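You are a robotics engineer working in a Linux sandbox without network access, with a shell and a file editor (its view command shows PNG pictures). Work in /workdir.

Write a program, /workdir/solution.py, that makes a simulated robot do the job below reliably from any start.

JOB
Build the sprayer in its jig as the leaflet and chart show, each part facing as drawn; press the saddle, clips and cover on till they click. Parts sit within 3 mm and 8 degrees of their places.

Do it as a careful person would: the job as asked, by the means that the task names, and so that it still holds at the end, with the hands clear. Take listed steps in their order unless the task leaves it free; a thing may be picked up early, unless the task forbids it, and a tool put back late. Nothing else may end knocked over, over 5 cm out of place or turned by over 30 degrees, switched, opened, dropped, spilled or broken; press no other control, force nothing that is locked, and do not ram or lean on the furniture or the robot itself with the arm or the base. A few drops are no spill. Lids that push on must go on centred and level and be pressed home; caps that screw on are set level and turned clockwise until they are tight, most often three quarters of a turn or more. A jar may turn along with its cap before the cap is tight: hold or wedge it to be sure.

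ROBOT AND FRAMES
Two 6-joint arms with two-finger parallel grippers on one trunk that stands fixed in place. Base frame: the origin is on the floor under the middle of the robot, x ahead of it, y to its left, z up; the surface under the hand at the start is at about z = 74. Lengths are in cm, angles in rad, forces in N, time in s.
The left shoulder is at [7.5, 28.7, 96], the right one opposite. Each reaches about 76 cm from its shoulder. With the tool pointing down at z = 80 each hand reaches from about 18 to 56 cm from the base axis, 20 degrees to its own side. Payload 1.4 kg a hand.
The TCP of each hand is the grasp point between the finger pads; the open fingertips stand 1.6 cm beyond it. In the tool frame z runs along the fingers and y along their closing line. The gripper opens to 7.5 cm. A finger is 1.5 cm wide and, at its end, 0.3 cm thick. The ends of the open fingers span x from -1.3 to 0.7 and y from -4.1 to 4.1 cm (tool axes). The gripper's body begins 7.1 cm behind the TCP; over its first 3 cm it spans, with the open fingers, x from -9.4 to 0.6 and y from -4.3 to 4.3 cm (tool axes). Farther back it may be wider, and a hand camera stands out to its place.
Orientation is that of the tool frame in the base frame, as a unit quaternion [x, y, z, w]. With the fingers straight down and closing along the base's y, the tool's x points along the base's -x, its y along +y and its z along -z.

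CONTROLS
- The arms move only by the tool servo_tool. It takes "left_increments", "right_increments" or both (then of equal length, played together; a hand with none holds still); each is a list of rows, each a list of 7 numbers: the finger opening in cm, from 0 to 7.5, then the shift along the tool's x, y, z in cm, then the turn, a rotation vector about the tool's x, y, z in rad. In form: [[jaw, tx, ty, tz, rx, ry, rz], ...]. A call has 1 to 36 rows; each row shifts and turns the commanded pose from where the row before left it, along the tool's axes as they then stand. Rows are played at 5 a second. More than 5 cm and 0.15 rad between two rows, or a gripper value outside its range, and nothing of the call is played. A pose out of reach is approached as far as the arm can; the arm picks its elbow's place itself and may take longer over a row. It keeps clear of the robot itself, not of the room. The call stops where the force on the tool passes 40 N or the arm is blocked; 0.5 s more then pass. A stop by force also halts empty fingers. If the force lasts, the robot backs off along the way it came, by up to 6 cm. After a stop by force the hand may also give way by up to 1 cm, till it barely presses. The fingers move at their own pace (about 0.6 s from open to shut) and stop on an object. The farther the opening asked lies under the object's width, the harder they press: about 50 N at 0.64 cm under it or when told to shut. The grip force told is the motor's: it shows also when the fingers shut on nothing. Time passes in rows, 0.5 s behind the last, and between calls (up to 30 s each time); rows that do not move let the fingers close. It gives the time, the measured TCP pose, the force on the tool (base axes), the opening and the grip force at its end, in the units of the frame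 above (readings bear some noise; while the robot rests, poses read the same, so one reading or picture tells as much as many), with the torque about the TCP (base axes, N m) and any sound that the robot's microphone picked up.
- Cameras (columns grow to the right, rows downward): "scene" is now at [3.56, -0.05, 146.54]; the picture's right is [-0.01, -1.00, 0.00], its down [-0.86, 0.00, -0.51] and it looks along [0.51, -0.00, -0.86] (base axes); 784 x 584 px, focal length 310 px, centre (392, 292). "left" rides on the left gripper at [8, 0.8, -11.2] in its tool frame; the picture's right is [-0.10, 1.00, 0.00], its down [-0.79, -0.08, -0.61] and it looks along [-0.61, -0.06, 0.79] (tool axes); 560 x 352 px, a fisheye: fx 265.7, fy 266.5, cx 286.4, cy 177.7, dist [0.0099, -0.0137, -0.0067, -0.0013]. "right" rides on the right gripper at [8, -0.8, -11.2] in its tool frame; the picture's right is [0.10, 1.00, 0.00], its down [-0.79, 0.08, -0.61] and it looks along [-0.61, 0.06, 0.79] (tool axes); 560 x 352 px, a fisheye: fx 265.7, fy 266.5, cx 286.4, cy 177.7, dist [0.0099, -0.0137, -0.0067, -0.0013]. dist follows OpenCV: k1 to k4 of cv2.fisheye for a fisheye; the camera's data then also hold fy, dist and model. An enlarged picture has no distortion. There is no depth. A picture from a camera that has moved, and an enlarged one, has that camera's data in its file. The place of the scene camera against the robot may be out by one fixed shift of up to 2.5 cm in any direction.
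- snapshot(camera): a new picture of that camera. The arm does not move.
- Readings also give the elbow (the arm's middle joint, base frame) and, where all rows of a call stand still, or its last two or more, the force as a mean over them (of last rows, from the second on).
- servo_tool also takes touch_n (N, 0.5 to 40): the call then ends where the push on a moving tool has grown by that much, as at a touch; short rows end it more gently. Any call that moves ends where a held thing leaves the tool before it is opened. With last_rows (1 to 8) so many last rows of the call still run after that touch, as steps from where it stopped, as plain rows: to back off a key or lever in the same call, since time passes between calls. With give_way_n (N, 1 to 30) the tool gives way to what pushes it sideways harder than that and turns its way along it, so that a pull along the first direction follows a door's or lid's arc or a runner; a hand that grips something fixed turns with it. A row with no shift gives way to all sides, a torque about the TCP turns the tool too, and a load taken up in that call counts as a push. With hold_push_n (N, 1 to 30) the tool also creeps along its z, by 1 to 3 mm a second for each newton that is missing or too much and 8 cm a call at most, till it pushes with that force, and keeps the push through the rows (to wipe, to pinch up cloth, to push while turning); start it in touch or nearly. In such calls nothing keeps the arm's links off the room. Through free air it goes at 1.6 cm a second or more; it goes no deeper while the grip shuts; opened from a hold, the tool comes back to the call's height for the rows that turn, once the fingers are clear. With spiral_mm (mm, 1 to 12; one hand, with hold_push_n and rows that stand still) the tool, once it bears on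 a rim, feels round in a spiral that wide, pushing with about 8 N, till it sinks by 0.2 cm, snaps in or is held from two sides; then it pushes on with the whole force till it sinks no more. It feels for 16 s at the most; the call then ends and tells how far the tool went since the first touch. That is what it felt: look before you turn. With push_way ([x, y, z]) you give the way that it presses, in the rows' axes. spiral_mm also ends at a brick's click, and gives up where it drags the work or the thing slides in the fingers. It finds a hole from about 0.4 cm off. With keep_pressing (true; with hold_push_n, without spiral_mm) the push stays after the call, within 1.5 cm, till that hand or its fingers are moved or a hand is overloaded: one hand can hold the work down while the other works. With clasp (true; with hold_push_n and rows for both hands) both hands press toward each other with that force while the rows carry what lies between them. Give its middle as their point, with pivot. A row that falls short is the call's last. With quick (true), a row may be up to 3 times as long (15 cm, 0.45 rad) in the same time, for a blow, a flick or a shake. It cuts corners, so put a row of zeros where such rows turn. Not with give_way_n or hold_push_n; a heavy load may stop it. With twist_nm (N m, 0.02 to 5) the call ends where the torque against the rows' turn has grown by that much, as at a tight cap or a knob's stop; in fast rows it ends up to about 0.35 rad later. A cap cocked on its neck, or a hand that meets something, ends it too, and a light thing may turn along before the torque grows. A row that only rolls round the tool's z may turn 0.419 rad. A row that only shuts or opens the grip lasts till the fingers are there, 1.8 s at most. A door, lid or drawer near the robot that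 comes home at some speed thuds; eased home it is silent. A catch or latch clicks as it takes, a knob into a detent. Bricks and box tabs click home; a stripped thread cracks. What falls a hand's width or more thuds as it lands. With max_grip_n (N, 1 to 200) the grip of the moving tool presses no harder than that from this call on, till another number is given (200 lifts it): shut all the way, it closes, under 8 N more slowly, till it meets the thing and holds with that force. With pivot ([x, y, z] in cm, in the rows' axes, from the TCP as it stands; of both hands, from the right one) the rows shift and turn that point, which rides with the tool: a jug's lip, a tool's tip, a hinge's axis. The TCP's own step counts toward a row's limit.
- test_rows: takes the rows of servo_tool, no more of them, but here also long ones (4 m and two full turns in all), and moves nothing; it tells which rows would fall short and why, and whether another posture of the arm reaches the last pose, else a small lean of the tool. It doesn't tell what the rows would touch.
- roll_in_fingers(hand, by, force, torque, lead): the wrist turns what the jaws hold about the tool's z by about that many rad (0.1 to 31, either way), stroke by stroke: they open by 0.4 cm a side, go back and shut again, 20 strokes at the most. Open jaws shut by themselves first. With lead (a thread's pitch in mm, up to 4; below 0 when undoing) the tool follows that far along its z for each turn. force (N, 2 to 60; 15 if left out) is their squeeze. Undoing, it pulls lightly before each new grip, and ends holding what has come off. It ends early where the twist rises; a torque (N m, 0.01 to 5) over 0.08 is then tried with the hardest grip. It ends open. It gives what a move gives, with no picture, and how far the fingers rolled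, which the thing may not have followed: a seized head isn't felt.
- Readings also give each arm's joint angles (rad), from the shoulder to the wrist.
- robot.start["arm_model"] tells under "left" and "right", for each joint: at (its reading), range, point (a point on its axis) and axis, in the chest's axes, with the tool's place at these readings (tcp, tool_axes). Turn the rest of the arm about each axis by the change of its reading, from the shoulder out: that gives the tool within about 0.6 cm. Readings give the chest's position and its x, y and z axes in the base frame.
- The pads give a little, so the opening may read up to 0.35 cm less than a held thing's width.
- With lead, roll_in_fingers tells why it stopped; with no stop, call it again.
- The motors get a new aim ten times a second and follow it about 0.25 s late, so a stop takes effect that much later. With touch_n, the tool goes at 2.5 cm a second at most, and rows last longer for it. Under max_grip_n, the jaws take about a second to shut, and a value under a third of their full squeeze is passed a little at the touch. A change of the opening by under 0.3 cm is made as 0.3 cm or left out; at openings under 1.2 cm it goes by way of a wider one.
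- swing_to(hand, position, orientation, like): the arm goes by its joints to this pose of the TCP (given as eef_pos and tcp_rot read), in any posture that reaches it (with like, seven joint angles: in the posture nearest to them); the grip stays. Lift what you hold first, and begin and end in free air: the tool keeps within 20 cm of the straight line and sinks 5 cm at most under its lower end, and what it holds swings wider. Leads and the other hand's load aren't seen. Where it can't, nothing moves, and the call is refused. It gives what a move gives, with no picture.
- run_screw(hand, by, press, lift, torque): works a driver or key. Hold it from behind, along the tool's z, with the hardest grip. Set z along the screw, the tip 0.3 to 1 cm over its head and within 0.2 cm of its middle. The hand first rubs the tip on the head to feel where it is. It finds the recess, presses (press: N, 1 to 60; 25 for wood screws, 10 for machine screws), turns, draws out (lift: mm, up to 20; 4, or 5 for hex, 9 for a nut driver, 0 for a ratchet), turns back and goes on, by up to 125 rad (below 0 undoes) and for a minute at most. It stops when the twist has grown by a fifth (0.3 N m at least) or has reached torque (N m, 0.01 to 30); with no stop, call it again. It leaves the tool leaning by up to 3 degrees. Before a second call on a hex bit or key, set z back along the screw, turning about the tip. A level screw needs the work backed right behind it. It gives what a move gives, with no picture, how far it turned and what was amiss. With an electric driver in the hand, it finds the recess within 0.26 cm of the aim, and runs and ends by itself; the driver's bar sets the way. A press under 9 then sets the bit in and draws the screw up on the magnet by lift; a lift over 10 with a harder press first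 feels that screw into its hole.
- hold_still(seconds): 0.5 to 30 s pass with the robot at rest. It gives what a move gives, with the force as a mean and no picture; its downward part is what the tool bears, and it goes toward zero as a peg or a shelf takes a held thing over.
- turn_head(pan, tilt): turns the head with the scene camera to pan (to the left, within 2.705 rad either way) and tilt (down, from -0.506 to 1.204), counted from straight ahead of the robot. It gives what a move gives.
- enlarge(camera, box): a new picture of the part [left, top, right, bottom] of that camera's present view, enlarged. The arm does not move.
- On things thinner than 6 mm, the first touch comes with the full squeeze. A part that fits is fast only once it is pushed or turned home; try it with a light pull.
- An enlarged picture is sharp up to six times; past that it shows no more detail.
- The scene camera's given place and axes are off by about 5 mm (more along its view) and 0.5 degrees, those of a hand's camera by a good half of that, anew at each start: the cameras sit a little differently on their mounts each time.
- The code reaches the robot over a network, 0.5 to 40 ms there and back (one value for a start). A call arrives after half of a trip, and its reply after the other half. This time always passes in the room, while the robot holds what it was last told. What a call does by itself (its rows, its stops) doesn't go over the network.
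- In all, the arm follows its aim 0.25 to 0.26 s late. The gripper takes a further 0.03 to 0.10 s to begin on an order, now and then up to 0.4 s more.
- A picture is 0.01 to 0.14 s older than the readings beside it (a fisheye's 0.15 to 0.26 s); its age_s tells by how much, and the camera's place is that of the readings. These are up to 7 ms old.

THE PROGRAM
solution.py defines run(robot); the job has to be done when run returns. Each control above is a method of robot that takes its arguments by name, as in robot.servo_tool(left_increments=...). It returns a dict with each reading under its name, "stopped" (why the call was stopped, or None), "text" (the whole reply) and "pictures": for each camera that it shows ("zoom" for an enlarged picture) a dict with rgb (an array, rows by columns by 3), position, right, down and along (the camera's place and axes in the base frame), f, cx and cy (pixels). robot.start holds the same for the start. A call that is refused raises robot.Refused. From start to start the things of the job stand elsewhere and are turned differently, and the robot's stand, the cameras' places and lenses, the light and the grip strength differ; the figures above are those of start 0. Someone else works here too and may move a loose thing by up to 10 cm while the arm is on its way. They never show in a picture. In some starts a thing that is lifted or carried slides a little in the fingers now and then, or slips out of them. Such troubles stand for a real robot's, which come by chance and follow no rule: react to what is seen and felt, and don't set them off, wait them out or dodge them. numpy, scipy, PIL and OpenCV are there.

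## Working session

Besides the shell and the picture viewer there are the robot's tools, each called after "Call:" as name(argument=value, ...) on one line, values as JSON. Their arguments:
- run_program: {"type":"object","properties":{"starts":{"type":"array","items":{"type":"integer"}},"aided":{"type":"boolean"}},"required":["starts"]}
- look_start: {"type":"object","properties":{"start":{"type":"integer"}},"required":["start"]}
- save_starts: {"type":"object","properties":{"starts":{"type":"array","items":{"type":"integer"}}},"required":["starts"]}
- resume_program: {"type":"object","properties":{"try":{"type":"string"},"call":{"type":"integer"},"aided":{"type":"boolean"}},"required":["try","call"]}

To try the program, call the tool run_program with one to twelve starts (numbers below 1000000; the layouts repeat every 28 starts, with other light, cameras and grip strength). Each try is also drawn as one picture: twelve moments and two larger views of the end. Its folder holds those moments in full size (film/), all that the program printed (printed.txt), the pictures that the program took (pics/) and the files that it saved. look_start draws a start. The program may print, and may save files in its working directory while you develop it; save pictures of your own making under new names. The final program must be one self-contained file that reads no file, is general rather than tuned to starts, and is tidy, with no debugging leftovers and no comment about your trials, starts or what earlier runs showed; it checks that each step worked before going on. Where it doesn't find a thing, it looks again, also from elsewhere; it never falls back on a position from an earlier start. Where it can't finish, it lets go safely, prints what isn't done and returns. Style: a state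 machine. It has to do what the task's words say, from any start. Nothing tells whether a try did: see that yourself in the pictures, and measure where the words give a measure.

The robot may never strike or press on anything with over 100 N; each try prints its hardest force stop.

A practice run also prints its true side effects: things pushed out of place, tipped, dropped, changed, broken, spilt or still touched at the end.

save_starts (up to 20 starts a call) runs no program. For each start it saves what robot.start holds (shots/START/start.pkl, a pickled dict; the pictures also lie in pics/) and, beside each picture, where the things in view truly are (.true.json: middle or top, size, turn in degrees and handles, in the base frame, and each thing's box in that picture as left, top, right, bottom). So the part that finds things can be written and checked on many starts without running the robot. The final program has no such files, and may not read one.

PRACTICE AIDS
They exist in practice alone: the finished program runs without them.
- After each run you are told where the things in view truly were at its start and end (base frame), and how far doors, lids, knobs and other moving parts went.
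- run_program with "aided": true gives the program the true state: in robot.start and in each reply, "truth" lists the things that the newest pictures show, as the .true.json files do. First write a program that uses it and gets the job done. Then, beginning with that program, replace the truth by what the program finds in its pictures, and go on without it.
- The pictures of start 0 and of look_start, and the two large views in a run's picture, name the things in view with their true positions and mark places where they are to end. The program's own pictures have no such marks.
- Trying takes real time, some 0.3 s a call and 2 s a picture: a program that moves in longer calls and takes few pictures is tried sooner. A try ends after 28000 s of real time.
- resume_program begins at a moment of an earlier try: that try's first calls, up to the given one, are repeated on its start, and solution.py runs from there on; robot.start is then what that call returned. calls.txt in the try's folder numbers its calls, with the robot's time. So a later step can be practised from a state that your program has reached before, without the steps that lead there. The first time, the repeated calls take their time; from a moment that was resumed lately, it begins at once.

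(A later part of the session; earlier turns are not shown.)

```bash
cd /workdir; cat src/a_math.py src/c_fit.py src/d_arm.py
```

```text
"""Builds the mist sprayer in its jig with two arms.

The parts, the jig and the grippers are described by small solid models. Every pose is
measured by fitting these models to the edges in the cameras' pictures. A state machine
takes the leaflet's steps in order: find, plan, pick, (turn over), seat, press, check.
Lengths are in cm, angles in rad, forces in N.
"""
import functools
import itertools
import math
from collections import Counter, namedtuple

import cv2
import numpy as np
from scipy.linalg import block_diag
from scipy.spatial.transform import Rotation

# ---------------------------------------------------------------- rigid motions

EX, EY, EZ = np.eye(3)
DEG = math.pi / 180


def pose(rot=np.eye(3), at=(0, 0, 0)):
    """A 4 x 4 rigid motion, or a stack of them."""
    rot, at = np.asarray(rot), np.asarray(at)
    T = np.zeros(np.broadcast_shapes(rot.shape[:-2], at.shape[:-1]) + (4, 4))
    T[..., :3, :3], T[..., :3, 3], T[..., 3, 3] = rot, at, 1
    return T


def inv(T):
    back = np.swapaxes(T[..., :3, :3], -1, -2)
    return pose(back, -(back @ T[..., :3, 3:])[..., 0])


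def apply(T, points):
    """Points moved by a pose; a stack of poses gives a stack of point sets."""
    points = np.asarray(points)
    at = T[..., None, :3, 3] if T.ndim > 2 and points.ndim > 1 else T[..., :3, 3]
    return points @ np.swapaxes(T[..., :3, :3], -1, -2) + at


def shifted(T, by):
    return pose(T[..., :3, :3], T[..., :3, 3] + by)


def norm(v):
    return float(np.linalg.norm(v))


def unit(v):
    v = np.asarray(v, float)
    return v / (np.linalg.norm(v, axis=-1, keepdims=True) + 1e-12)


def spin(axis, angle):
    """Rotation about the axis with this number, for one angle or an array of them."""
    i, j = (axis + 1) % 3, (axis + 2) % 3
    rot = np.zeros(np.shape(angle) + (3, 3))
    rot[..., axis, axis] = 1
    rot[..., i, i] = rot[..., j, j] = np.cos(angle)
    rot[..., j, i] = np.sin(angle)
    rot[..., i, j] = -rot[..., j, i]
    return rot


def rx(angle):
    return spin(0, angle)


def ry(angle):
    return spin(1, angle)


def rz(angle):
    return spin(2, angle)


def turn(vector):
    return cv2.Rodrigues(np.asarray(vector, float))[0]


def rotvec(rot):
    return Rotation.from_matrix(rot[:3, :3]).as_rotvec()


def angle_between(a, b):
    return math.acos(max(-1.0, min(1.0, float(unit(a) @ unit(b)))))


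def aligning(a, b):
    """The smallest rotation that takes direction a to direction b."""
    axis = np.cross(a, b)
    if norm(axis) < 1e-9:
        axis = np.cross(a, EX if abs(unit(a)[0]) < 0.9 else EY)
    return turn(unit(axis) * angle_between(a, b))


def moved(T, twist, pivot):
    """T after a turn twist[3:] about the pivot and a shift twist[:3]."""
    rot = turn(twist[3:])
    return pose(rot, pivot - rot @ pivot + twist[:3]) @ T


def twist_between(A, B, pivot):
    """The twist about the pivot that moves A to B."""
    D = B @ inv(A)
    return np.r_[apply(D, pivot) - pivot, rotvec(D)]


def blend(A, B, f):
    return moved(A, f * twist_between(A, B, A[:3, 3]), A[:3, 3])


def spread(shift, rot, axes=None):
    """Information matrix of a pose known to within these standard deviations."""
    info = np.diag(1 / np.r_[np.ones(3) * shift, np.ones(3) * rot] ** 2)
    if axes is None:
        return info
    B = np.kron(np.eye(2), axes[:3, :3])
    return B @ info @ B.T


# ---------------------------------------------------------------- pictures and model fitting

# Colour of each paint as (log red/green, log blue/green) once grey is balanced, and its tolerance.
HUES = {'red': (1.05, -0.04, 0.28), 'orange': (0.47, -1.0, 0.24), 'brass': (0.23, -0.98, 0.22),
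        'yellow': (0.2, -1.1, 0.2), 'green': (-0.6, -0.47, 0.28), 'teal': (-1.0, 0.03, 0.28),
        'blue': (-0.46, 0.52, 0.24), 'navy': (-0.17, 0.5, 0.2), 'purple': (0.25, 0.59, 0.24),
        'table': (-0.24, 0.29, 0.26)}

# Range of brightness of the paints that have no colour.
SHADES = {'black': (-1, 0.38), 'hand': (-1, 0.46), 'grey': (0.1, 9), 'silver': (0.05, 9), 'cream': (0.2, 9),
          'white': (0.23, 9)}


def chroma(colours):
    c = np.log(np.maximum(colours, 0) + 0.025)
    return c[..., 0] - c[..., 1], c[..., 2] - c[..., 1]


def likeness(colours, paint):
    """How well balanced colours, scaled to a table brightness of 0.3, fit a paint (0 to 1)."""
    name = PAINTS[paint]
    u, v = chroma(colours)
    strength = np.hypot(u, v)
    if name in HUES:
        u0, v0, tolerance = HUES[name]
        off = np.arctan2(u * v0 - v * u0, u * u0 + v * v0)
        share = strength / math.hypot(u0, v0)
        return np.exp(-0.5 * (off / tolerance) ** 2) * np.clip((share - 0.2) / 0.25, 0, 1)
    if name == 'any':
        return np.ones(u.shape, np.float32)
    light = colours.mean(-1)
    plain = np.exp(-0.5 * (strength / {'silver': 0.45, 'cream': 0.28}.get(name, 0.21)) ** 2)
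    low, high = SHADES[name]
    return plain * np.clip(np.minimum(light - low, high - light) / 0.13, 0, 1)


def balance(raw):
    """The gain that makes the grey things among these colours grey, and the table 0.3 bright."""
    colours = raw.reshape(-1, 3) / np.float32(255)
    u, v = chroma(colours)
    light = colours.mean(1)
    plain = (np.hypot(u, v) < 0.2) & (light > 0.3) & (light < 0.9)
    table = (v - u > 0.35) & (v - u < 0.95) & (np.abs(u + v) < 0.25)
    tint, levels = np.ones(3), [(0.0, 0.03)]
    if plain.mean() > 0.04:
        tint = np.median(light[plain, None] / colours[plain], 0)
        levels.append((math.log(0.55 / np.median(light[plain])), 0.3 * plain.mean()))
    if table.mean() > 0.04:
        levels.append((math.log(0.3 / np.median(light[table])), table.mean()))
    values, weights = zip(*levels)
    return tint * math.exp(np.average(values, weights=weights))


class View:
    """An undistorted picture, its camera's pose and the gain that balances its colours."""

    def __init__(self, raw, T, f, centre, gain=1.0):
        self.raw, self.T, self.f, self.centre, self.gain = raw, T, f, centre, gain
        self.size = np.array(raw.shape[1::-1])
        self.blurred = {}
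        self.others = []

    @classmethod
    def of(cls, picture):
        u, _, v = np.linalg.svd(np.stack([picture[k] for k in ('right', 'down', 'along')], 1))
        return cls(picture['rgb'], pose(u @ v, picture['position']), picture['f'],
                   np.array([picture['cx'], picture['cy']]) - 0.5, balance(picture['rgb'][::6, ::6]))

    def cut(self, low, side, shrink=1.0):
        """The box of these sides, from this pixel on, as a view of its own."""
        side = np.ceil(np.broadcast_to(side, 2)).astype(int)
        size = np.round(side * shrink).astype(int)
        patch = cv2.getRectSubPix(self.raw, tuple(side.tolist()), tuple((low + (side - 1) / 2).tolist()))
        view = View(cv2.resize(patch, tuple(size.tolist()), interpolation=cv2.INTER_AREA), self.T,
                    self.f * size[0] / side[0], (self.centre - low + 0.5) * size / side - 0.5, self.gain)
        view.others = self.others
        return view

    def around(self, point, radius, pixels=None):
        """What lies within a radius of a point, shrunk to so many pixels a side."""
        half = math.ceil(radius * self.scale(point))
        return self.cut(np.round(self.project(point)) - half, 2 * half, pixels / (2 * half) if pixels else 1.0)

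    def whole(self, scale):
        """The whole view, shrunk to so many pixels for a cm of the table."""
        return self.cut(np.zeros(2), self.size, min(1.0, scale / self.scale(self.on_level(self.size / 2, TABLE_Z))))

    def smooth(self, sigma):
        if sigma not in self.blurred:
            colours = self.raw.astype(np.float32) * (np.float32(self.gain) / 255)
            self.blurred[sigma] = cv2.GaussianBlur(colours, (0, 0), sigma)
        return self.blurred[sigma]

    def pixels(self):
        return np.stack(np.meshgrid(np.arange(self.size[0]), np.arange(self.size[1])), -1)

    def project(self, points):
        c = apply(inv(self.T), points)
        return self.centre + self.f * c[..., :2] / np.maximum(c[..., 2:], 1e-3)

    def rays(self, pixels):
        d = (np.asarray(pixels, float) - self.centre) / self.f
        return unit(np.concatenate([d, np.ones(d.shape[:-1] + (1,))], -1)) @ self.T[:3, :3].T

    def on_level(self, pixels, z):
        rays, eye = self.rays(pixels), self.T[:3, 3]
        return eye + rays * ((z - eye[2]) / rays[..., 2:])

    def scale(self, point):
        """Pixels per cm at a point."""
        return self.f / max(1.0, (point - self.T[:3, 3]) @ self.T[:3, 2])

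    def shows(self, pixels, margin=3):
        return ((pixels > margin) & (pixels < self.size - 1 - margin)).all(-1)

    def colours(self, pixels, sigma=0.6):
        flat = pixels.reshape(len(pixels), -1, 2).astype(np.float32)
        out = cv2.remap(self.smooth(sigma), flat[..., 0], flat[..., 1], cv2.INTER_LINEAR,
                        borderMode=cv2.BORDER_REPLICATE)
        return out.reshape(pixels.shape[:-1] + (3,))


Edges = namedtuple('Edges', 'points pixels normals paints contrast weights index along')


def visible_edges(solid, T, view, step=5.0, most=900):
    """Points on the solid's edges that the view should show, with what lies on both sides."""
    eye = view.T[:3, 3]
    ends, normals = apply(T, solid.edges), solid.edge_normals @ T[:3, :3].T
    facing = (normals * (eye - ends.mean(1))[:, None]).sum(2) > 0
    outline = facing[:, 0] ^ facing[:, 1]
    ahead = ((ends - eye) @ view.T[:3, 2] > 1.5).all(1)
    flat = view.project(ends)
    inside = ((flat.max(1) > 0) & (flat.min(1) < view.size)).all(1)
    crease = facing.all(1) & ~solid.edge_smooth & (solid.edge_bevel < 0.12)
    index = np.flatnonzero((outline | crease) & ahead & inside & solid.edge_sharp)
    length = np.minimum(np.linalg.norm(flat[index, 1] - flat[index, 0], axis=1), 900)
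    step = max(step, length.sum() / (3 * most))
    counts = np.diff(np.floor(np.r_[0, np.cumsum(length / step)]).astype(int))
    first = np.repeat(np.cumsum(counts) - counts, counts)
    along = (np.arange(counts.sum()) - first + 0.5) / np.repeat(counts, counts)
    index = np.repeat(index, counts)
    run = ends[index, 1] - ends[index, 0]
    sharp = ends[index, 0] + along[:, None] * run
    pixels = view.project(sharp)
    tangent = unit(view.project(sharp + 0.01 * unit(run)) - pixels)
    across = np.c_[tangent[:, 1], -tangent[:, 0]]
    pair = normals[index]
    outward = unit(np.cross(run, sharp - eye))
    outward *= np.where((outward * pair.sum(1)).sum(1) < 0, -1, 1)[:, None]
    outward = np.where(outline[index, None], outward, unit(pair.sum(1)))
    core = pair.sum(1) / np.maximum(1 + (pair[:, 0] * pair[:, 1]).sum(1), 0.3)[:, None]
    points = sharp + solid.edge_bevel[index, None] * (outward - core)
    rounded = solid.edge_bevel[index] / np.linalg.norm(run, axis=1)
    keep = view.shows(pixels) & ((np.minimum(along, 1 - along) > rounded) | (rounded > 0.15))
    rows = np.flatnonzero(keep)
    n = len(rows)
    probes = np.vstack([pixels[rows] + s * across[rows] for s in (0, -1.3, 1.3)])
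    depth, paint, normal = cast([(solid, T)] + view.others, eye, view.rays(probes))
    depth, paint, normal = depth.reshape(3, n), paint.reshape(3, n), normal.reshape(3, n, 3)
    distance = np.linalg.norm(sharp[rows] - eye, axis=1)
    differs = (paint[1] != paint[2]) | ((normal[1] * normal[2]).sum(1) < 0.85) | (
        np.abs(depth[1] - depth[2]) > 0.7)
    hand = (paint[1:] == PAINT['hand']) & (depth[1:] < distance) & (solid.paints[0] != PAINT['hand'])
    seen = (depth[0] > distance - 0.04) & differs & ~hand.any(0)
    height = eye[2] + depth[1:] * view.rays(pixels[rows])[:, 2]
    contrast = normal[2, :, 2] - normal[1, :, 2] + np.clip(0.5 * (height[1] - height[0]), -0.6, 0.6)
    contrast = np.where(paint[1] == paint[2], contrast, 0)
    weights = np.where(paint[1] == paint[2], np.clip(np.abs(contrast), 0.15, 0.8), 1.0)
    chosen = np.flatnonzero(seen)
    if len(chosen) > most:
        chosen = chosen[np.linspace(0, len(chosen) - 1, most).astype(int)]
    rows = rows[chosen]
    return Edges(points[rows], view.project(points[rows]), across[rows], paint[1:, chosen].T,
                 contrast[chosen], weights[chosen], index[rows], along[rows])


def edge_evidence(view, edges, reach):
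    """Offsets across each edge point at which the picture has a fitting edge, and their strength."""
    stride = max(1.0, reach / 14)
    offsets = np.arange(-reach - 2 * stride, reach + 2.1 * stride, stride)
    tangent = np.c_[-edges.normals[:, 1], edges.normals[:, 0]]
    line = edges.pixels[:, None] + offsets[:, None] * edges.normals[:, None]
    sigma = 0.6 * round(stride)
    colours = sum(view.colours(line + s * tangent[:, None], sigma) for s in (-1.5, 0, 1.5)) / 3
    change = colours[:, 2:] - colours[:, :-2]
    slope = np.linalg.norm(change, axis=2)
    left, mid, right = slope[:, :-2], slope[:, 1:-1], slope[:, 2:]
    peak = (mid >= left) & (mid > right)
    places = offsets[2:-2] + stride * peak * 0.5 * (left - right) / np.minimum(left - 2 * mid + right, -1e-6)
    floor = 0.025 + 0.09 * colours[:, 2:-2].mean(2)
    strength = peak * mid ** 2 / (mid ** 2 + floor ** 2)
    sides = colours[:, :-4], colours[:, 4:]
    for side in (0, 1):
        for paint in set(edges.paints[:, side]) - {PAINT['any']}:
            rows = np.flatnonzero(edges.paints[:, side] == paint)
            strength[rows] *= 0.1 + 0.9 * likeness(sides[side][rows], paint)
            if PAINTS[paint] in HUES or PAINTS[paint] == 'black':
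                rows = rows[edges.paints[rows, 1 - side] == PAINT['any']]
                strength[rows] *= 1 - 0.7 * likeness(sides[1 - side][rows], paint)
    brighter = np.sign(change[:, 1:-1].sum(2))
    wrong = brighter * edges.contrast[:, None] < -0.25
    return places, np.where(wrong, 0.25, 1) * strength * view.shows(line[:, 2:-2], 1)


def edge_jacobian(view, edges, pivot):
    """Pixels that each edge point moves across its edge for a twist about the pivot."""
    c = apply(inv(view.T), edges.points)
    n = edges.normals
    pull = np.c_[n, -(n * c[:, :2]).sum(1) / c[:, 2]] * (view.f / c[:, 2:]) @ view.T[:3, :3].T
    return np.c_[pull, np.cross(edges.points - pivot, pull)]


def matched(places, strength, expected, sigma):
    """Soft choice among each point's candidates: the weight of the match and its offset."""
    share = strength * np.exp(-0.5 * ((places - expected[:, None]) / sigma) ** 2)
    total = share.sum(1)
    return total / (total + 0.12), (share * places).sum(1) / (total + 1e-9), total


def best_shift(view, edges, reach):
    """The shift of the picture, within reach pixels, that lays most edge points on edges."""
    stride = max(1, round(reach / 22))
    rows = np.linspace(0, len(edges.pixels) - 1, min(350, len(edges.pixels))).astype(int)
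    part = Edges(*(a[rows] for a in edges))
    grid = np.arange(-reach, reach + 0.1, stride)
    shifts = np.stack(np.meshgrid(grid, grid), -1).reshape(-1, 2)
    gap = 0.8 * stride + 0.8
    score = np.zeros(len(shifts))
    for paints in {tuple(p) for p in part.paints}:
        k = np.flatnonzero((part.paints == paints).all(1))
        at = part.pixels[k, None] + shifts
        a, b = (view.colours(at + s * part.normals[k, None], 0.6 * stride) for s in (-gap, gap))
        slope = ((a - b) ** 2).sum(2)
        fit = slope / (slope + (0.04 + 0.07 * (a + b).mean(2)) ** 2)
        fit *= (0.1 + 0.9 * likeness(a, paints[0])) * (0.1 + 0.9 * likeness(b, paints[1]))
        fit *= np.where(np.sign((b - a).sum(2)) * part.contrast[k, None] < -0.25, 0.25, 1)
        score += part.weights[k] @ np.where(view.shows(at, 0), fit, 0.15)
    score *= 1 - 0.15 * (shifts ** 2).sum(1) / reach ** 2
    return shifts[score.argmax()]


Fit = namedtuple('Fit', 'T info score count')
SIZE_DOUBT = 0.018


def fit_pose(solid, T, views, info, reach=0.4, pivot=None, search=0.0, mean=None, most=900):
    """The solid's pose that best fits the views.

    info is the information matrix, about the pivot, of the expected pose (mean, else T).
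    reach and search are how far, in cm, edges are looked for and the whole is shifted first.
    The solid may look a little larger or smaller than it is, so its size tells its distance only roughly.
    """
    mean = T if mean is None else mean
    pivot = apply(T, solid.middle) if pivot is None else pivot
    if search:
        view = views[0]
        edges = visible_edges(solid, T, view, most=most)
        if len(edges.pixels) > 8:
            scale = view.scale(edges.points.mean(0))
            shift = best_shift(view, edges, search * scale) / scale
            T = shifted(T, view.T[:3, :2] @ shift)
    size = 0.0
    for span in (reach, reach / 2, reach / 4, 0):
        sets = []
        for view in views:
            edges = visible_edges(solid, T, view, most=most)
            if len(edges.pixels):
                pixels = max(3.0, span * view.scale(edges.points.mean(0)))
                J, sight_line = edge_jacobian(view, edges, pivot), edges.points.mean(0) - view.T[:3, 3]
                swell = J[:, :3] @ sight_line * SIZE_DOUBT / solid.radius
                sets.append((edges.weights, np.c_[J, swell], pixels, *edge_evidence(view, edges, pixels)))
        if not sets:
            return Fit(T, info, 0.0, 0)
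        prior = block_diag(info, 1)
        off, change = np.r_[twist_between(mean, T, pivot), 0], np.r_[np.zeros(6), size]
        for share in (0.6, 0.5, 0.42, 0.35, 0.3, 0.27, 0.27):
            total, pull, hit, count = prior.copy(), -prior @ off, 0.0, 0.0
            for weights, J, pixels, places, strength in sets:
                sigma = max(0.8, share * pixels)
                sure, offset, _ = matched(places, strength, J @ change, sigma)
                w = weights * sure / (4 * sigma ** 2) * min(1, 200 / len(J))
                total += J.T @ (w[:, None] * J)
                pull += J.T @ (w * offset)
                hit += weights @ np.minimum(1, 1.6 * matched(places, strength, J @ change, 1.3)[2])
                count += weights.sum()
            change = np.linalg.solve(total, pull)
        T, size, score = moved(T, change[:6], pivot), change[6], hit / count
    note_size(size * SIZE_DOUBT / solid.radius)  #dev
    return Fit(T, np.linalg.inv(np.linalg.inv(total)[:6, :6]), score, count)


# ---------------------------------------------------------------- arm kinematics

SIDES = {'left': 1, 'right': -1}
DOWN = np.diag([-1.0, 1.0, -1.0])
JOINT_LO = np.array([-2.583, -1.535, 0.035, -1.535, 0.035, -2.059])
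JOINT_HI = np.array([3.019, 2.059, 3.054, 1.535, 3.106, 2.059])
UPPER_ARM, FOREARM, CRANK = 26.4, math.hypot(24.5, 6), math.atan2(6, 24.5)
LEAST_BEND = 0.12
WRIST_TO_TCP = np.array([-4.4, 0, -16.63])


def shoulder(side):
    return np.array([6, 30 * side, 96.0])


def chain(side, q):
    """The tool's pose, and a point on and the direction of each joint's axis."""
    q = np.asarray(q)
    rot = rz(-side * q[..., 0])
    points = [shoulder(side) + 0 * rot[..., 0], shoulder(side) + 2 * rot[..., 0]]
    axes = [-side * rot[..., 2]] + [rot[..., 1]] * 3
    for angle, link in ((q[..., 1], (0, 0, UPPER_ARM)), (q[..., 2] - np.pi / 2, (24.5, 0, 6)),
                        (q[..., 3] - np.pi / 2, (0, 0, -7.4))):
        rot = rot @ ry(angle)
        points.append(points[-1] + rot @ link)
    axes.append(side * rot[..., 0])
    rot = rot @ rx(side * (q[..., 4] - np.pi / 2)) @ rz(side * q[..., 5])
    T = pose(rot @ DOWN, points[-1] + rot @ WRIST_TO_TCP)
    return T, np.stack(points + points[-1:], -2), np.stack(axes + [side * rot[..., 2]], -2)


def forward(side, q):
    return chain(side, q)[0]


def jacobian(side, q, point):
    """The twist about a point that each joint gives the tool."""
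    _, points, axes = chain(side, q)
    return np.r_[np.cross(axes, point - points).T, axes.T]


def inverse(side, T):
    """Joint angles for a tool pose, and by how many cm the arm could reach farther."""
    rot = T[..., :3, :3] @ DOWN
    x, y, z = np.moveaxis(T[..., :3, 3] - rot @ WRIST_TO_TCP - shoulder(side), -1, 0)
    heading = np.arctan2(y, x)
    local = rz(-heading) @ rot
    pitch = np.arctan2(local[..., 0, 2], local[..., 2, 2])
    out, up = np.hypot(x, y) - 2 + 7.4 * np.sin(pitch), z + 7.4 * np.cos(pitch)
    span = np.hypot(out, up)
    bend = np.arccos(np.clip((span ** 2 - UPPER_ARM ** 2 - FOREARM ** 2) / (2 * UPPER_ARM * FOREARM),
                             -1, math.cos(LEAST_BEND)))
    lean = np.arctan2(out, up) - np.arctan2(FOREARM * np.sin(bend), UPPER_ARM + FOREARM * np.cos(bend))
    q = np.stack([-side * heading, lean, bend + CRANK, pitch + np.pi - lean - bend - CRANK,
                  np.pi / 2 - side * np.arcsin(np.clip(local[..., 1, 2], -1, 1)),
                  side * np.arctan2(local[..., 1, 0], local[..., 1, 1])], -1)
    return q, UPPER_ARM + FOREARM - span
```

```bash
cd /workdir; cat dev/mk.sh dev/notes.py dev/rec.py dev/lib.py dev/ov.py dev/tr.py dev/ed.py dev/t_plan.py dev/x1.py
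```

```text
#!/bin/bash
# dev build; usage: mk.sh '{"stop":...}'
cd /workdir
echo "${1:-{\}}" > dev/opt.json
rm -f dev/halt
( echo "import os; os.environ['OMP_NUM_THREADS']=os.environ['OPENBLAS_NUM_THREADS']='1'"; cat src/[a-z]_*.py dev/rec.py dev/notes.py ) > solution.py
python3 -c "import ast;ast.parse(open('solution.py').read())" && python3 -m pyflakes solution.py 2>/dev/null | head


# ---- development notes (not part of the final program)
import os as _os, io as _io, json as _js, glob as _gl
cv2.setNumThreads(1)
_OPT = _js.load(open('/workdir/dev/opt.json'))
_T0 = _tm.time()
def _fmt(a):
    if isinstance(a, np.ndarray): return '[' + ' '.join(('%.2f' if abs(a).max() > .09 else '%.3f') % x for x in a.ravel()) + ']'
    return '%.2f' % a if isinstance(a, float) else str(a)
def note(*a):
    with open('log.txt', 'a') as f: print('   ', *map(_fmt, a), file=f)
def _named():
    return {id(v): k for k, v in globals().items() if isinstance(v, (Kind, Solid, type))}
class _P(_pk.Pickler):
    def persistent_id(s, o):
        return 'robot' if isinstance(o, Recorder) else s.names.get(id(o))
class _U(_pk.Unpickler):
    def persistent_load(s, k): return s.robot if k == 'robot' else globals()[k]
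def checkpoint(job, state):
    import zlib
    r = job.robot
    with open('log.txt', 'a') as f:
        print('%d t=%.0f real=%.0f %s %s' % (r.n, r.t, _tm.time() - _T0, state.__name__, job.part.name if job.part else ''), file=f)
    _os.makedirs('states', exist_ok=True)
    b = _io.BytesIO(); p = _P(b); p.names = _named()
    p.names.update({id(k.solid): n + '.solid' for n, k in globals().items() if isinstance(k, Kind)})
    p.dump((job, state.__name__, {h: {k: v for k, v in q.items()} for h, q in r.start['pictures'].items() if h != 'scene'} if 0 else None))
    name = 'states/%05d.pkl' % r.n
    if not _os.path.exists(name): open(name, 'wb').write(zlib.compress(b.getvalue(), 1))
    stop = _OPT.get('stop')
    if stop and state.__name__ == 'choose' and any(p.built and p.name == stop for p in job.bench.parts): raise SystemExit
    if _os.path.exists('/workdir/dev/halt'): raise SystemExit
def load_state(path, robot):
    import zlib
    u = _U(_io.BytesIO(zlib.decompress(open(path, 'rb').read()))); u.robot = robot
    u.persistent_load = lambda k: robot if k == 'robot' else eval(k, globals())
    return u.load()
def resumed(robot):
    try:
        if robot.start['t'] == 0:
            job = Job(robot); job.run(job.set_up)
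        else:
            run, n = _OPT['resume']; robot.n = n
            job, state, _ = load_state('/workdir/runs/%s/states/%05d.pkl' % (run, n), robot)
            exec(_OPT.get('patch', ''), dict(globals(), job=job))
            if _OPT.get('x'): exec(open('/workdir/dev/' + _OPT['x']).read(), dict(globals(), job=job))
            job.run(getattr(job, _OPT.get('state') or state))
    except SystemExit:
        print('halted')
    print('calls', robot.n, 'sim', robot.t, 'real', round(_tm.time() - _T0))
    return True
def _draw(view, things):
    im = np.clip((view.raw * np.float32(view.gain) / 255) ** .8 * 255, 0, 255).astype(np.uint8)
    for s, T, col in things:
        for p in visible_edges(s, T, view, step=3, most=4000).pixels:
            u, v = np.round(p).astype(int)
            if 0 <= u < im.shape[1] and 0 <= v < im.shape[0]: im[v, u] = col
    return im
def _save(name, im):
    _os.makedirs('ov', exist_ok=True); cv2.imwrite('ov/%s.jpg' % name, im[..., ::-1], [1, 92])
def note_fit(job, what, view, part, A, B, score, solid=None, count=None):
    solid = solid or part.solid
    if B is None: note(what, 'NONE'); _save('%05d_%s' % (job.robot.n, what), _draw(view, [])); return
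    if part is not None and not part.kind.large: B = part.kind.nearest_twin(B, A)
    H = job.arm.T; d = twist_between(A, B, H[:3, 3] if solid.radius > 8 else A[:3, 3])
    if what == 'held': d = np.r_[d[:3] @ H[:3, :3], d[3:] @ H[:3, :3]]
    note(job.robot.n, what, score, d[:3], (d[3:] / DEG).round(1), '' if count is None else 'n%d' % count, 's%.1f%%' % (100 * _SIZE[0]))
    with open('fits.pkl', 'ab') as f: _pk.dump((job.robot.n, what, job.part.name, A, B, score, view.T, view.f, view.centre, H, job.arm.gap, job.arm.side, _SIZE[0], job.arm.joints, job.arm.bias), f)
    _save('%05d_%s' % (job.robot.n, what), _draw(view, [(solid, B, (255, 0, 255)), (*job.arm.hand(), (0, 255, 255))]))
def note_bench(job, view):
    b = job.bench
    note('survey: jig', b.jig[:2, 3], 'boards', list(b.boards), 'missing', [p.name for p in b.parts if p.T is None])
    view.others = []
    _save('%05d_survey' % job.robot.n, cv2.resize(_draw(view, [(s, T, (255, 0, 255)) for s, T in b.things()]), None, fx=.6, fy=.6, interpolation=cv2.INTER_AREA))
def _desc(side, T):
    q, s = inverse(side, T)
    return '%s t%.0f az%.0f r%.0f sl%.1f' % (_fmt(T[:3, 3]), angle_between(T[:3, 2], -EZ) / DEG, math.atan2(T[1, 2], T[0, 2]) / DEG, abs(math.asin(T[2, 1])) / DEG, s)
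def note_move(job, m=None):
    m = m or job.move
    if m is None: return note('NO PLAN')
    note('LR'[m.side < 0], 'w%.1f c%.1f' % (m.width, m.cost), _desc(m.side, m.source @ m.grip), '->', _desc(m.side, m.target @ m.grip), m.stop)
_KNOWN = ('t:', 'left', 'right', 'chest', 'head')
def note_reply(reply):
    extra = [l for l in reply['text'].split('\n') if not l.startswith(_KNOWN)]
    if extra or reply['stopped']: note('REPLY', reply['t'], reply['stopped'], [k for k in reply if not k.startswith(_KNOWN + ('truth', 'stopped', 'text')) and k != 't'], extra)
_SIZE = [0]
def note_size(x): _SIZE[0] = x
def true_of(job, name):
    return ' '.join('%s y%.0f t%d' % (x['centre'], x['yaw'], x['tilt']) for x in job.robot.last.get('truth') or [] if name in x['name'])


# ---- development recorder (not part of the final program)
import pickle as _pk, time as _tm
np.set_printoptions(precision=3, suppress=True, linewidth=170)
class Recorder:
    def __init__(s, robot):
        s._r = robot; s.start = robot.start; s.Refused = robot.Refused; s.n = 0; s.t = robot.start['t']
        s.tag = None; s._f = open('calls.pkl', 'wb'); s._put('start', {}, robot.start); s.last = robot.start; s.tag = None
    def _put(s, name, k, r):
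        r = dict(r)
        if 'pictures' in r: r['pictures'] = {c: {a: b for a, b in p.items() if a != 'rgb'} for c, p in r['pictures'].items()}
        _pk.dump((name, k, r, getattr(s, 'tag', None)), s._f); s._f.flush()
    def __getattr__(s, name):
        f = getattr(s._r, name)
        def g(**k):
            try: r = f(**k)
            except s.Refused as e:
                s._put(name, k, {'refused': str(e)}); raise
            s.n += 1; s._put(name, k, r); s.t = r.get('t', s.t); s.last = r if 't' in r else s.last
            return r
        return g
import glob as _g
for _f in sorted(_g.glob('/workdir/src/[a-z]_*.py')):
    exec(compile(open(_f).read(),_f,'exec'))
from util import load,save,sheet,runpics
import json,pickle,time
np.set_printoptions(precision=3,suppress=True,linewidth=170)
def draw(view,things,k=1,col=(255,0,0),img=None,gain=1):
    im=cv2.resize(np.clip(view.raw*np.float32(view.gain)*gain,0,255).astype(np.uint8),None,fx=k,fy=k,interpolation=cv2.INTER_CUBIC) if img is None else img
    for s,T in things:
        e=visible_edges(s,T,view,step=2.5/k,most=9000)
        for p in e.pixels:
            u,v=np.round((p+.5)*k-.5).astype(int)
            if 0<=u<im.shape[1] and 0<=v<im.shape[0]: im[v,u]=col
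    return im
def bundle(build,par,free,obs,reaches=(.3,.2,.12,.08,.05,.04),psig=.3,verbose=True,others=None):
    """obs: list of [view,T,info,Tmean]; refines poses and model parameters"""
    p0=dict(par);free=list(free);m=len(free)
    for reach in reaches:
        S=build(par);dE=np.stack([(build({**par,k:par[k]+1e-3}).edges-S.edges)/1e-3 for k in free]) if m else np.zeros((0,)+S.edges.shape)
        sets=[]
        for o in obs:
            v,T=o[0],o[1];e=visible_edges(S,T,v,step=3,most=2500)
            if len(e.pixels)<5: sets.append(None);continue
            piv=apply(T,S.middle);J=edge_jacobian(v,e,piv)
            d=dE[:,e.index,0]*(1-e.along[:,None])+dE[:,e.index,1]*e.along[:,None]
            Jp=np.einsum('knj,nj->nk',d@T[:3,:3].T,J[:,:3])
            px=max(3,reach*v.scale(e.points.mean(0)))
            sets.append((e,np.c_[J,Jp],px,piv,*edge_evidence(v,e,px)))
        n=6*len(obs)+m;x=np.zeros(n)
        for share in (.6,.5,.42,.35,.3,.27,.27):
            H=np.eye(n)*1e-6;g=np.zeros(n);sc=[]
            H[n-m:,n-m:]+=np.eye(m)/psig**2;g[n-m:]-=np.array([par[k]-p0[k] for k in free])/psig**2
            for i,s in enumerate(sets):
                if s is None: sc.append(0);continue
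                e,J,px,piv,pl,st=s;ix=np.r_[6*i:6*i+6,n-m:n];sg=max(.8,share*px)
                su,of,tot=matched(pl,st,J@x[ix],sg);w=e.weights*su/(4*sg*sg)
                H[np.ix_(ix,ix)]+=J.T@(w[:,None]*J);g[ix]+=J.T@(w*of)
                H[6*i:6*i+6,6*i:6*i+6]+=obs[i][2];g[6*i:6*i+6]-=obs[i][2]@twist_between(obs[i][3],obs[i][1],piv)
                sc.append(e.weights@np.minimum(1,1.6*matched(pl,st,J@x[ix],1.3)[2])/e.weights.sum())
            x=np.linalg.solve(H,g)
        for i,s in enumerate(sets):
            if s: obs[i][1]=moved(obs[i][1],x[6*i:6*i+6],s[3])
        for k,dx in zip(free,x[n-m:]): par[k]+=dx
    sd=np.sqrt(np.diag(np.linalg.inv(H)))[n-m:]
    if verbose:
        print('scores',np.round(sc,2));print(', '.join('%s=%.3f%s'%(k,par[k],'' if s<.02 else '(%.2f)'%s) for k,s in zip(free,sd)))
    return par
def autogain(rgb):
    c=cv2.blur(rgb,(5,5))[::4,::4].reshape(-1,3).astype(np.float32)/255
    u,v=chroma(c);m=(v-u>.4)&(v-u<1.0)&(np.abs(u+v)<.3)
    if m.sum()<50: return np.ones(3)
    return np.ones(3)*np.clip(.3/np.median(c[m].mean(1)),.6,1.5)
def V(f):
    return View.of(load(f))
def calls(run):
    """recorded calls of a run; pictures get their file name"""
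    import os
    d=f'/workdir/runs/{run}';L=[];f=open(d+'/calls.pkl','rb')
    while True:
        try:L.append(pickle.load(f))
        except EOFError:break
    fs=sorted((f for f in _g.glob(d+'/pics/*.png') if '/000_' not in f),key=lambda f:int(f.split('/')[-1].split('_')[0]))
    if L[0][2]['t']>0: fs=fs[len(fs)-sum(len(r.get('pictures',{})) for _,_,r,_ in L[1:]):]
    fs=iter(fs)
    for n,(name,k,r,tag) in enumerate(L):
        for c,p in r.get('pictures',{}).items(): p['file']=next(fs,None) if n else f'{d}/pics/000_{c}.png'
    return L
def pic(p):
    from PIL import Image
    return dict(p,rgb=np.array(Image.open(p['file']).convert('RGB')))
def Q(r,h): return np.array(r[h+'_joint angles'])[[0,1,3,4,5,6]]
def mosaic_of(run):
    L=calls(run);tiles=[pic(r['pictures']['zoom']) for n,k,r,t in L if t and t[0]=='tile'];wide=[pic(r['pictures']['scene']) for n,k,r,t in L[1:] if n=='snapshot'][0]
    truth={}
    for n,k,r,t in L[1:12]:
        for x in r.get('truth') or []: truth[x['name'],tuple(x['centre'])]=x
    return wide,tiles,list(truth.values())

def mosaic_view(run):
    wide,tiles,truth=mosaic_of(run)
    m=np.vstack([np.hstack([t['rgb'] for t in tiles[:4]]),np.hstack([t['rgb'] for t in tiles[4:8]])])
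    v=View.of(dict(tiles[0],rgb=m));v.T=View.of(wide).T
    return v,truth
import glob
def runname(a): return glob.glob('/workdir/runs/%s*'%a)[0].split('/')[-1]
def fits(run):
    f=open('/workdir/runs/%s/fits.pkl'%runname(run),'rb');L=[]
    while True:
        try:L.append(pickle.load(f))
        except EOFError:return L
class Recorder: pass
_tm=time;_pk=pickle
exec(open('/workdir/dev/notes.py').read())
def note(*a): print('   ',*map(_fmt,a))
def state(run,n):
    fs=sorted(_g.glob('/workdir/runs/%s/states/*.pkl'%runname(run)))
    return load_state([f for f in fs if int(f[-9:-4])<=n][-1],None)[0]
def offs(run): return int(open('/workdir/runs/%s/log.txt'%runname(run)).read().split()[0])
_C={}
def view_of(run,n,what=None):
    """the view of a logged fit, and its record"""
    run=runname(run)
    if run not in _C:_C[run]=calls(run),fits(run)
    L,F=_C[run];f=[f for f in F if f[0]==n and what in(None,f[1])][0]
    v=View.of(pic(L[n-offs(run)][2]['pictures']['zoom']));v.T=f[6];v.others=[(TABLE,pose()),(hand_solid(max(f[10],0)),f[9])]
    return v,f
def scene_of(run,k=0):
    L=calls(runname(run));tiles=[r['pictures']['zoom'] for n,a,r,t in L[1:] if n=='enlarge' and a['camera']=='scene'][8*k:8*k+8];tiles=[pic(t) for t in tiles]
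    v=View.of(dict(tiles[0],rgb=np.vstack([np.hstack([t['rgb'] for t in tiles[:4]]),np.hstack([t['rgb'] for t in tiles[4:8]])])))
    v.T=View.of(pic([r['pictures']['scene'] for n,a,r,t in L[1:] if n=='snapshot'][k])).T
    return v
import sys,glob,cv2,numpy as np
from util import sheet
run=glob.glob('/workdir/runs/%s*'%sys.argv[1])[0];cols=int(sys.argv[2]);k=float(sys.argv[3]);ims=[];lab=[]
for a in sys.argv[4:]:
    n,_,w=a.partition('_')
    for f in sorted(glob.glob('%s/ov/%05d_%s*'%(run,int(n),w)))[-1:]:
        ims.append(cv2.resize(cv2.imread(f)[...,::-1],None,fx=k,fy=k,interpolation=cv2.INTER_AREA));lab.append(f.split('/')[-1][:-4].lstrip('0'))
sheet(ims,cols,labels=lab)
import sys
from lib import *
run=runname(sys.argv[1]);L=calls(run)
off=int(open('/workdir/runs/%s/log.txt'%run).read().split()[0]);a,b=int(sys.argv[2]),int(sys.argv[3])
last={}
for n,(name,k,r,tag) in enumerate(L):
    n+=off
    if not a<=n<=b: continue
    s=''
    for x in r.get('truth') or []:
        if any(w in x['name'] for w in sys.argv[4:]):
            d='%s %s y%.0f t%d'%(x['name'].split()[-2][:5],x['centre'],x['yaw'],x['tilt'])
            s+=' | '+d
    h=[h for h in('left','right') if h+'_increments' in k]
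    if h: s=' %s rows%d p%s F%s gap%.2f'%(h[0][0],len(k[h[0]+'_increments']),r[h[0]+'_eef_pos'],r[h[0]+'_contact_force'],r[h[0]+'_finger_gap'])+s
    if h or '-a' in sys.argv: print(n,name[:5],s)
def sub(f,a,b,n=1):
    f='/workdir/'+(f if '/' in f else 'src/'+[x for x in __import__('os').listdir('/workdir/src') if x.startswith(f+'_')][0])
    s=open(f).read(); assert s.count(a)>=1,(f,a); assert n==0 or s.count(a)==1,('many',f,a); open(f,'w').write(s.replace(a,b))
def between(f,a,b,new):
    f='/workdir/'+(f if '/' in f else 'src/'+[x for x in __import__('os').listdir('/workdir/src') if x.startswith(f+'_')][0])
    s=open(f).read(); i=s.index(a); j=s.index(b,i) if b else len(s); open(f,'w').write(s[:i]+new+s[j:])
import sys;sys.path.insert(0,'/workdir/dev')
from lib import *
def loadb(n):
    b=Bench();b.jig,b.boards,b.top,b.walls,Ts=pickle.load(open('/tmp/bench_%s.pkl'%n,'rb'))
    for p,T in zip(b.parts,Ts):p.T=T
    return b
def truthb(n):
    J,tr=pickle.load(open('/tmp/truth20.pkl','rb'))[n];b=loadb('28');b.jig=pose(at=(*J[:2,3],75));used=[]
    sh=int(round((J[0,3]-51.6)/.4));b.top=np.roll(b.top,sh,0);w=np.roll(b.walls,4*sh+30,0);w[:400]=b.walls[:400];w[-100:]=104;b.walls=w
    for p in b.parts:
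        x=[x for x in tr if x['name'] in p.name and x not in used]
        if not x: p.T=None;continue
        x=x[0];used.append(x);R=rz((x['yaw']+90)*DEG)
        if x['tilt']>60 and p.kind.round_axis is None: R=R@(rx(np.pi/2) if p.kind is SADDLE else ry(np.pi/2))
        p.T=p.kind.lying(R,[*(np.array(x['centre'])-R@p.solid.middle)[:2],max(74,x['foot_top_z'][0])])
    for sd,p,off in((1,b.parts[6],(-2.6,2.5,1.6)),(-1,b.parts[10],(0,4.6,1.3))): b.boards[sd]=p.T@pose(at=-np.array(off))
    g=b.ground()
    for p in b.parts[1:-1]:
        if p.T is not None: p.T=shifted(p.T,EZ*g.sunk(apply(p.T,p.solid.corners)))
    return b
def desc(side,T):
    q,s=inverse(side,T);return 't%2.0f az%4.0f r%2.0f sl%4.1f'%(angle_between(T[:3,2],-EZ)/DEG,math.atan2(T[1,2],T[0,2])/DEG,abs(math.asin(T[2,1]))/DEG,s)
def show(p,m,t):
    if m is None: print('  %-14s NONE %.1fs'%(p.name,t));return
    print('  %-14s %s w%.1f c%4.1f | %s | %s | %s %.1fs'%(p.name,'LR'[m.side<0],m.width,m.cost,desc(m.side,m.source@m.grip),desc(m.side,m.target@m.grip),m.stop if m.stop=='seat' else m.stop+str(m.target[:2,3].round()),t))
def rest(p,T): return p.kind.lying(p.kind.levelled(T)[0][:3,:3],[*T[:2,3],apply(T,p.solid.corners)[:,2].min()])
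def sim(b,limit=7.5):
    sh=Relief([(SHELL.solid,b.seat(b.shell))]);moves=0;t0=time.time()
    for i,p in enumerate(b.parts[1:-1],1):
        if p.T is not None and (sh.under(apply(p.T,p.solid.corners),2.5)>74.1).any():
            t=time.time();m=plan_move(p,b,0,before=b.parts[:i]);moves+=1
            if m:p.T=rest(p,m.target)
            else: print(' clear',end='');show(p,m,time.time()-t)
    for p in b.parts:
        for k in range(4 if p.T is not None else 0):
            t=time.time();m=plan_move(p,b,0);moves+=1
            if m is None or (m.stop=='seat' and m.cost>limit) or k>1 or limit==0: show(p,m,time.time()-t)
            if m is None or m.stop=='seat':break
            p.T=rest(p,m.target) if m.stop=='table' else m.target
        p.T=b.seat(p);p.built=True
    print('  moves',moves,'%.0fs'%(time.time()-t0))
if __name__=='__main__':
  for n in sys.argv[2:]:
    b=truthb(int(n)) if int(n)<20 else loadb(n);print('bench',n,b.jig[:2,3].round(),flush=True);sim(b,float(sys.argv[1]))
arm=job.arm;T0=arm.T;h=arm.name
def jaw(w,f=None,rows=3):
    t=job.robot.t;arm.jaw=w;arm.send([[w]+[0.]*6]*rows,**({'max_grip_n':f} if f else {}));r=job.robot.last
    print('jaw',w,f,'-> gap',arm.gap,'grip',r[h+'_gripper_force'],'F',arm.force,'tq',r[h+'_ft_torque'],'dt %.1f'%(r['t']-t),true_of(job,'lamp'))
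for w in (.55,.22,.1,.02,0.,1.0): jaw(w)
for w in (.4,.05,0.,1.0): jaw(w,5)
jaw(0.,5);jaw(0.,15);jaw(0.,30);jaw(1.0,200)
print('deeper');arm.reach(shifted(T0,(1.2,0,-.9)));jaw(.4);jaw(.05);jaw(0.);jaw(1.2)
print('off centre, stepwise');arm.reach(shifted(T0,.25*T0[:3,1]));jaw(.6);jaw(.3);jaw(0.);jaw(1.0)
print('off centre, at once');arm.reach(shifted(T0,.25*T0[:3,1]));jaw(0.);jaw(1.0)
raise SystemExit
```

```bash
cd /workdir; tail -75 runs/021_start0/log.txt; ls runs; ls /tmp/*.pkl
```

```text
      left [0.054 0.010 -0.039] [-0.09 -0.21 0.35]
    322 held 0.72 [-0.012 0.012 0.020] [0.20 0.10 0.10] n130 s-0.8%
    322 base 0.75 [-0.001 0.060 0.020] [-0.00 0.00 0.10] n352 s-0.0%
    align [0.034 0.058 -0.005] [-0.02 -0.28 0.61]
      left [-0.002 -0.017 -0.044] [-0.16 -0.23 0.17]
323 t=484 real=127 insert trigger switch
    down [-0.06 -0.05 0.11] [0.90 -0.30 2.50]
    325 held 0.57 [-0.076 -0.004 0.071] [0.30 -1.60 0.10] n88 s-0.3%
    325 base 0.71 [-0.023 0.026 -0.077] [-0.00 0.10 0.10] n327 s0.0%
    inserted [-0.18 -0.02 0.07] [0.03 1.47 0.46]
325 t=486 real=130 release trigger switch
    released 3.23 [0.007 0.006 0.049 -0.001 0.001 0.000]
329 t=493 real=135 check trigger switch
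    331 base 0.75 [-0.06 0.00 0.11] [0.00 0.00 -0.10] n1066 s-0.0%
    331 placed 0.73 [0.036 0.016 -0.048] [0.30 -5.20 0.20] n103 s0.1%
    CHECK trigger switch 0.06 5.26
    334 base 0.76 [-0.05 -0.05 0.17] [0.10 -0.30 -0.00] n1025 s0.0%
    334 placed 0.58 [-0.14 0.00 -0.03] [-0.50 5.70 -0.60] n230 s0.6%
    CHECK trigger switch 0.14 5.79
334 t=500 real=144 press trigger switch
    press left [52.40 0.18 81.21] t25 az-87 r9 sl2.7
    338 base 0.77 [-0.03 -0.11 0.17] [-0.20 -0.20 -0.10] n1101 s-0.0%
    touch [0.14 -0.12 0.00] [0.90 0.20 1.80]
    push [0.09 -0.09 -0.11] [-0.80 -0.40 4.80] False
346 t=524 real=163 check trigger switch
    348 base 0.80 [0.071 0.063 0.018] [-0.20 0.00 0.10] n965 s-0.0%
    348 placed 0.72 [0.061 -0.061 -0.066] [-0.80 -3.60 0.90] n106 s0.2%
    CHECK trigger switch 0.11 3.80
348 t=524 real=166 choose trigger switch
348 t=524 real=166 plan battery cell
    L w6.5 c1.7 [33.63 -0.51 76.27] t2 az56 r0 sl10.7 -> [47.26 3.81 79.60] t8 az-92 r0 sl3.5 seat
348 t=524 real=170 approach battery cell
    350 sight 0.70 [-0.11 0.02 0.08] [0.00 0.00 0.10]  s-0.2%
    reach [-0.02 -0.12 0.18]
    352 sight 0.56 [0.01 0.12 -0.05] [0.00 0.00 0.10]  s0.3%
    reach [0.014 0.008 0.040]
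357 t=539 real=180 grasp battery cell
    gap 6.42 6.50 F [0.00 -0.10 0.30]
    360 held 0.77 [-0.13 -0.00 -0.11] [0.20 -0.00 0.10] n250 s-0.1%
360 t=542 real=183 carry battery cell
361 t=545 real=185 align battery cell
    362 held 0.85 [-0.010 0.003 0.035] [0.30 -0.00 0.10] n246 s0.0%
    363 base 0.73 [-0.017 -0.051 0.079] [-0.10 0.00 -0.10] n746 s-0.0%
    align [0.01 -0.02 -0.72] [-0.01 -0.35 0.19]
      left [-0.016 0.053 0.034] [-0.001 -0.044 0.031]
    369 held 0.86 [-0.000 0.005 0.004] [-0.50 0.00 -0.20] n246 s0.1%
    369 base 0.77 [0.027 0.066 0.056] [-0.000 0.000 -0.000] n330 s-0.0%
    align [0.01 0.12 0.09] [0.01 0.39 -0.20]
      left [0.02 -0.02 0.10] [0.01 0.27 0.15]
370 t=552 real=196 insert battery cell
    down [0.005 -0.045 0.064] [0.60 -1.70 1.70]
    372 held 0.74 [0.011 -0.007 -0.017] [0.60 -0.00 -0.00] n218 s-0.0%
    372 base 0.72 [-0.027 0.010 -0.033] [-0.00 0.10 -0.00] n359 s0.0%
    inserted [-0.018 -0.049 0.015] [-0.00 -0.15 0.12]
372 t=554 real=199 release battery cell
    released 6.91 [0.032 0.019 -0.053 0.001 -0.002 -0.000]
376 t=561 real=203 check battery cell
    378 base 0.75 [0.022 0.009 0.012] [-0.00 -0.10 -0.10] n1029 s0.0%
    378 placed 0.84 [0.013 -0.020 0.033] [-0.00 -0.10 -0.00] n245 s-0.0%
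    CHECK battery cell 0.04 0.07
378 t=561 real=206 choose battery cell
378 t=561 real=206 plan charging board
    R w0.2 c1.6 [40.46 -39.77 78.16] t7 az-85 r0 sl16.7 -> [42.36 0.68 80.06] t7 az89 r0 sl4.4 seat
378 t=561 real=207 approach charging board
    381 sight 0.34 [-0.17 0.12 0.02] [0.00 -0.90 0.50]  s-0.1%
    reach [0.16 -0.04 0.10]
    383 sight 0.30 [-0.03 -0.10 -0.00] [-0.30 1.00 -0.40]  s0.2%
    reach [0.001 -0.036 0.003]
384 t=574 real=216 grasp charging board
    gap 0.38 0.16 F [-1.90 0.90 1.00]
    387 held 0.52 [0.01 0.21 -0.01] [-1.30 -0.60 0.30] n142 s0.0%
387 t=578 real=220 carry charging board
388 t=585 real=225 align charging board
    389 held 0.31 [0.029 0.004 -0.043] [-0.20 0.90 0.00] n143 s-0.1%
389 t=585 real=227 give_up charging board
002_start1
003_start0
004_start0
005_start0
005_start1
005_start11
005_start15
006_start17
007_start17
008_start0
009_start28
009_start29
009_start30
009_start31
009_start32
009_start33
010_start28
011_start29
011_start31
012_start0
013_start0
014_start0
015_start0
016_start0
017_start0
018_start0
019_start0
020_start0
021_start0
/tmp/bench_28.pkl
/tmp/bench_29.pkl
/tmp/bench_31.pkl
/tmp/cal8.pkl
/tmp/cover.pkl
/tmp/fing.pkl
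/tmp/jig.pkl
/tmp/jig2.pkl
/tmp/obs.pkl
/tmp/obs2.pkl
/tmp/obs3.pkl
/tmp/parts.pkl
/tmp/truth20.pkl
```

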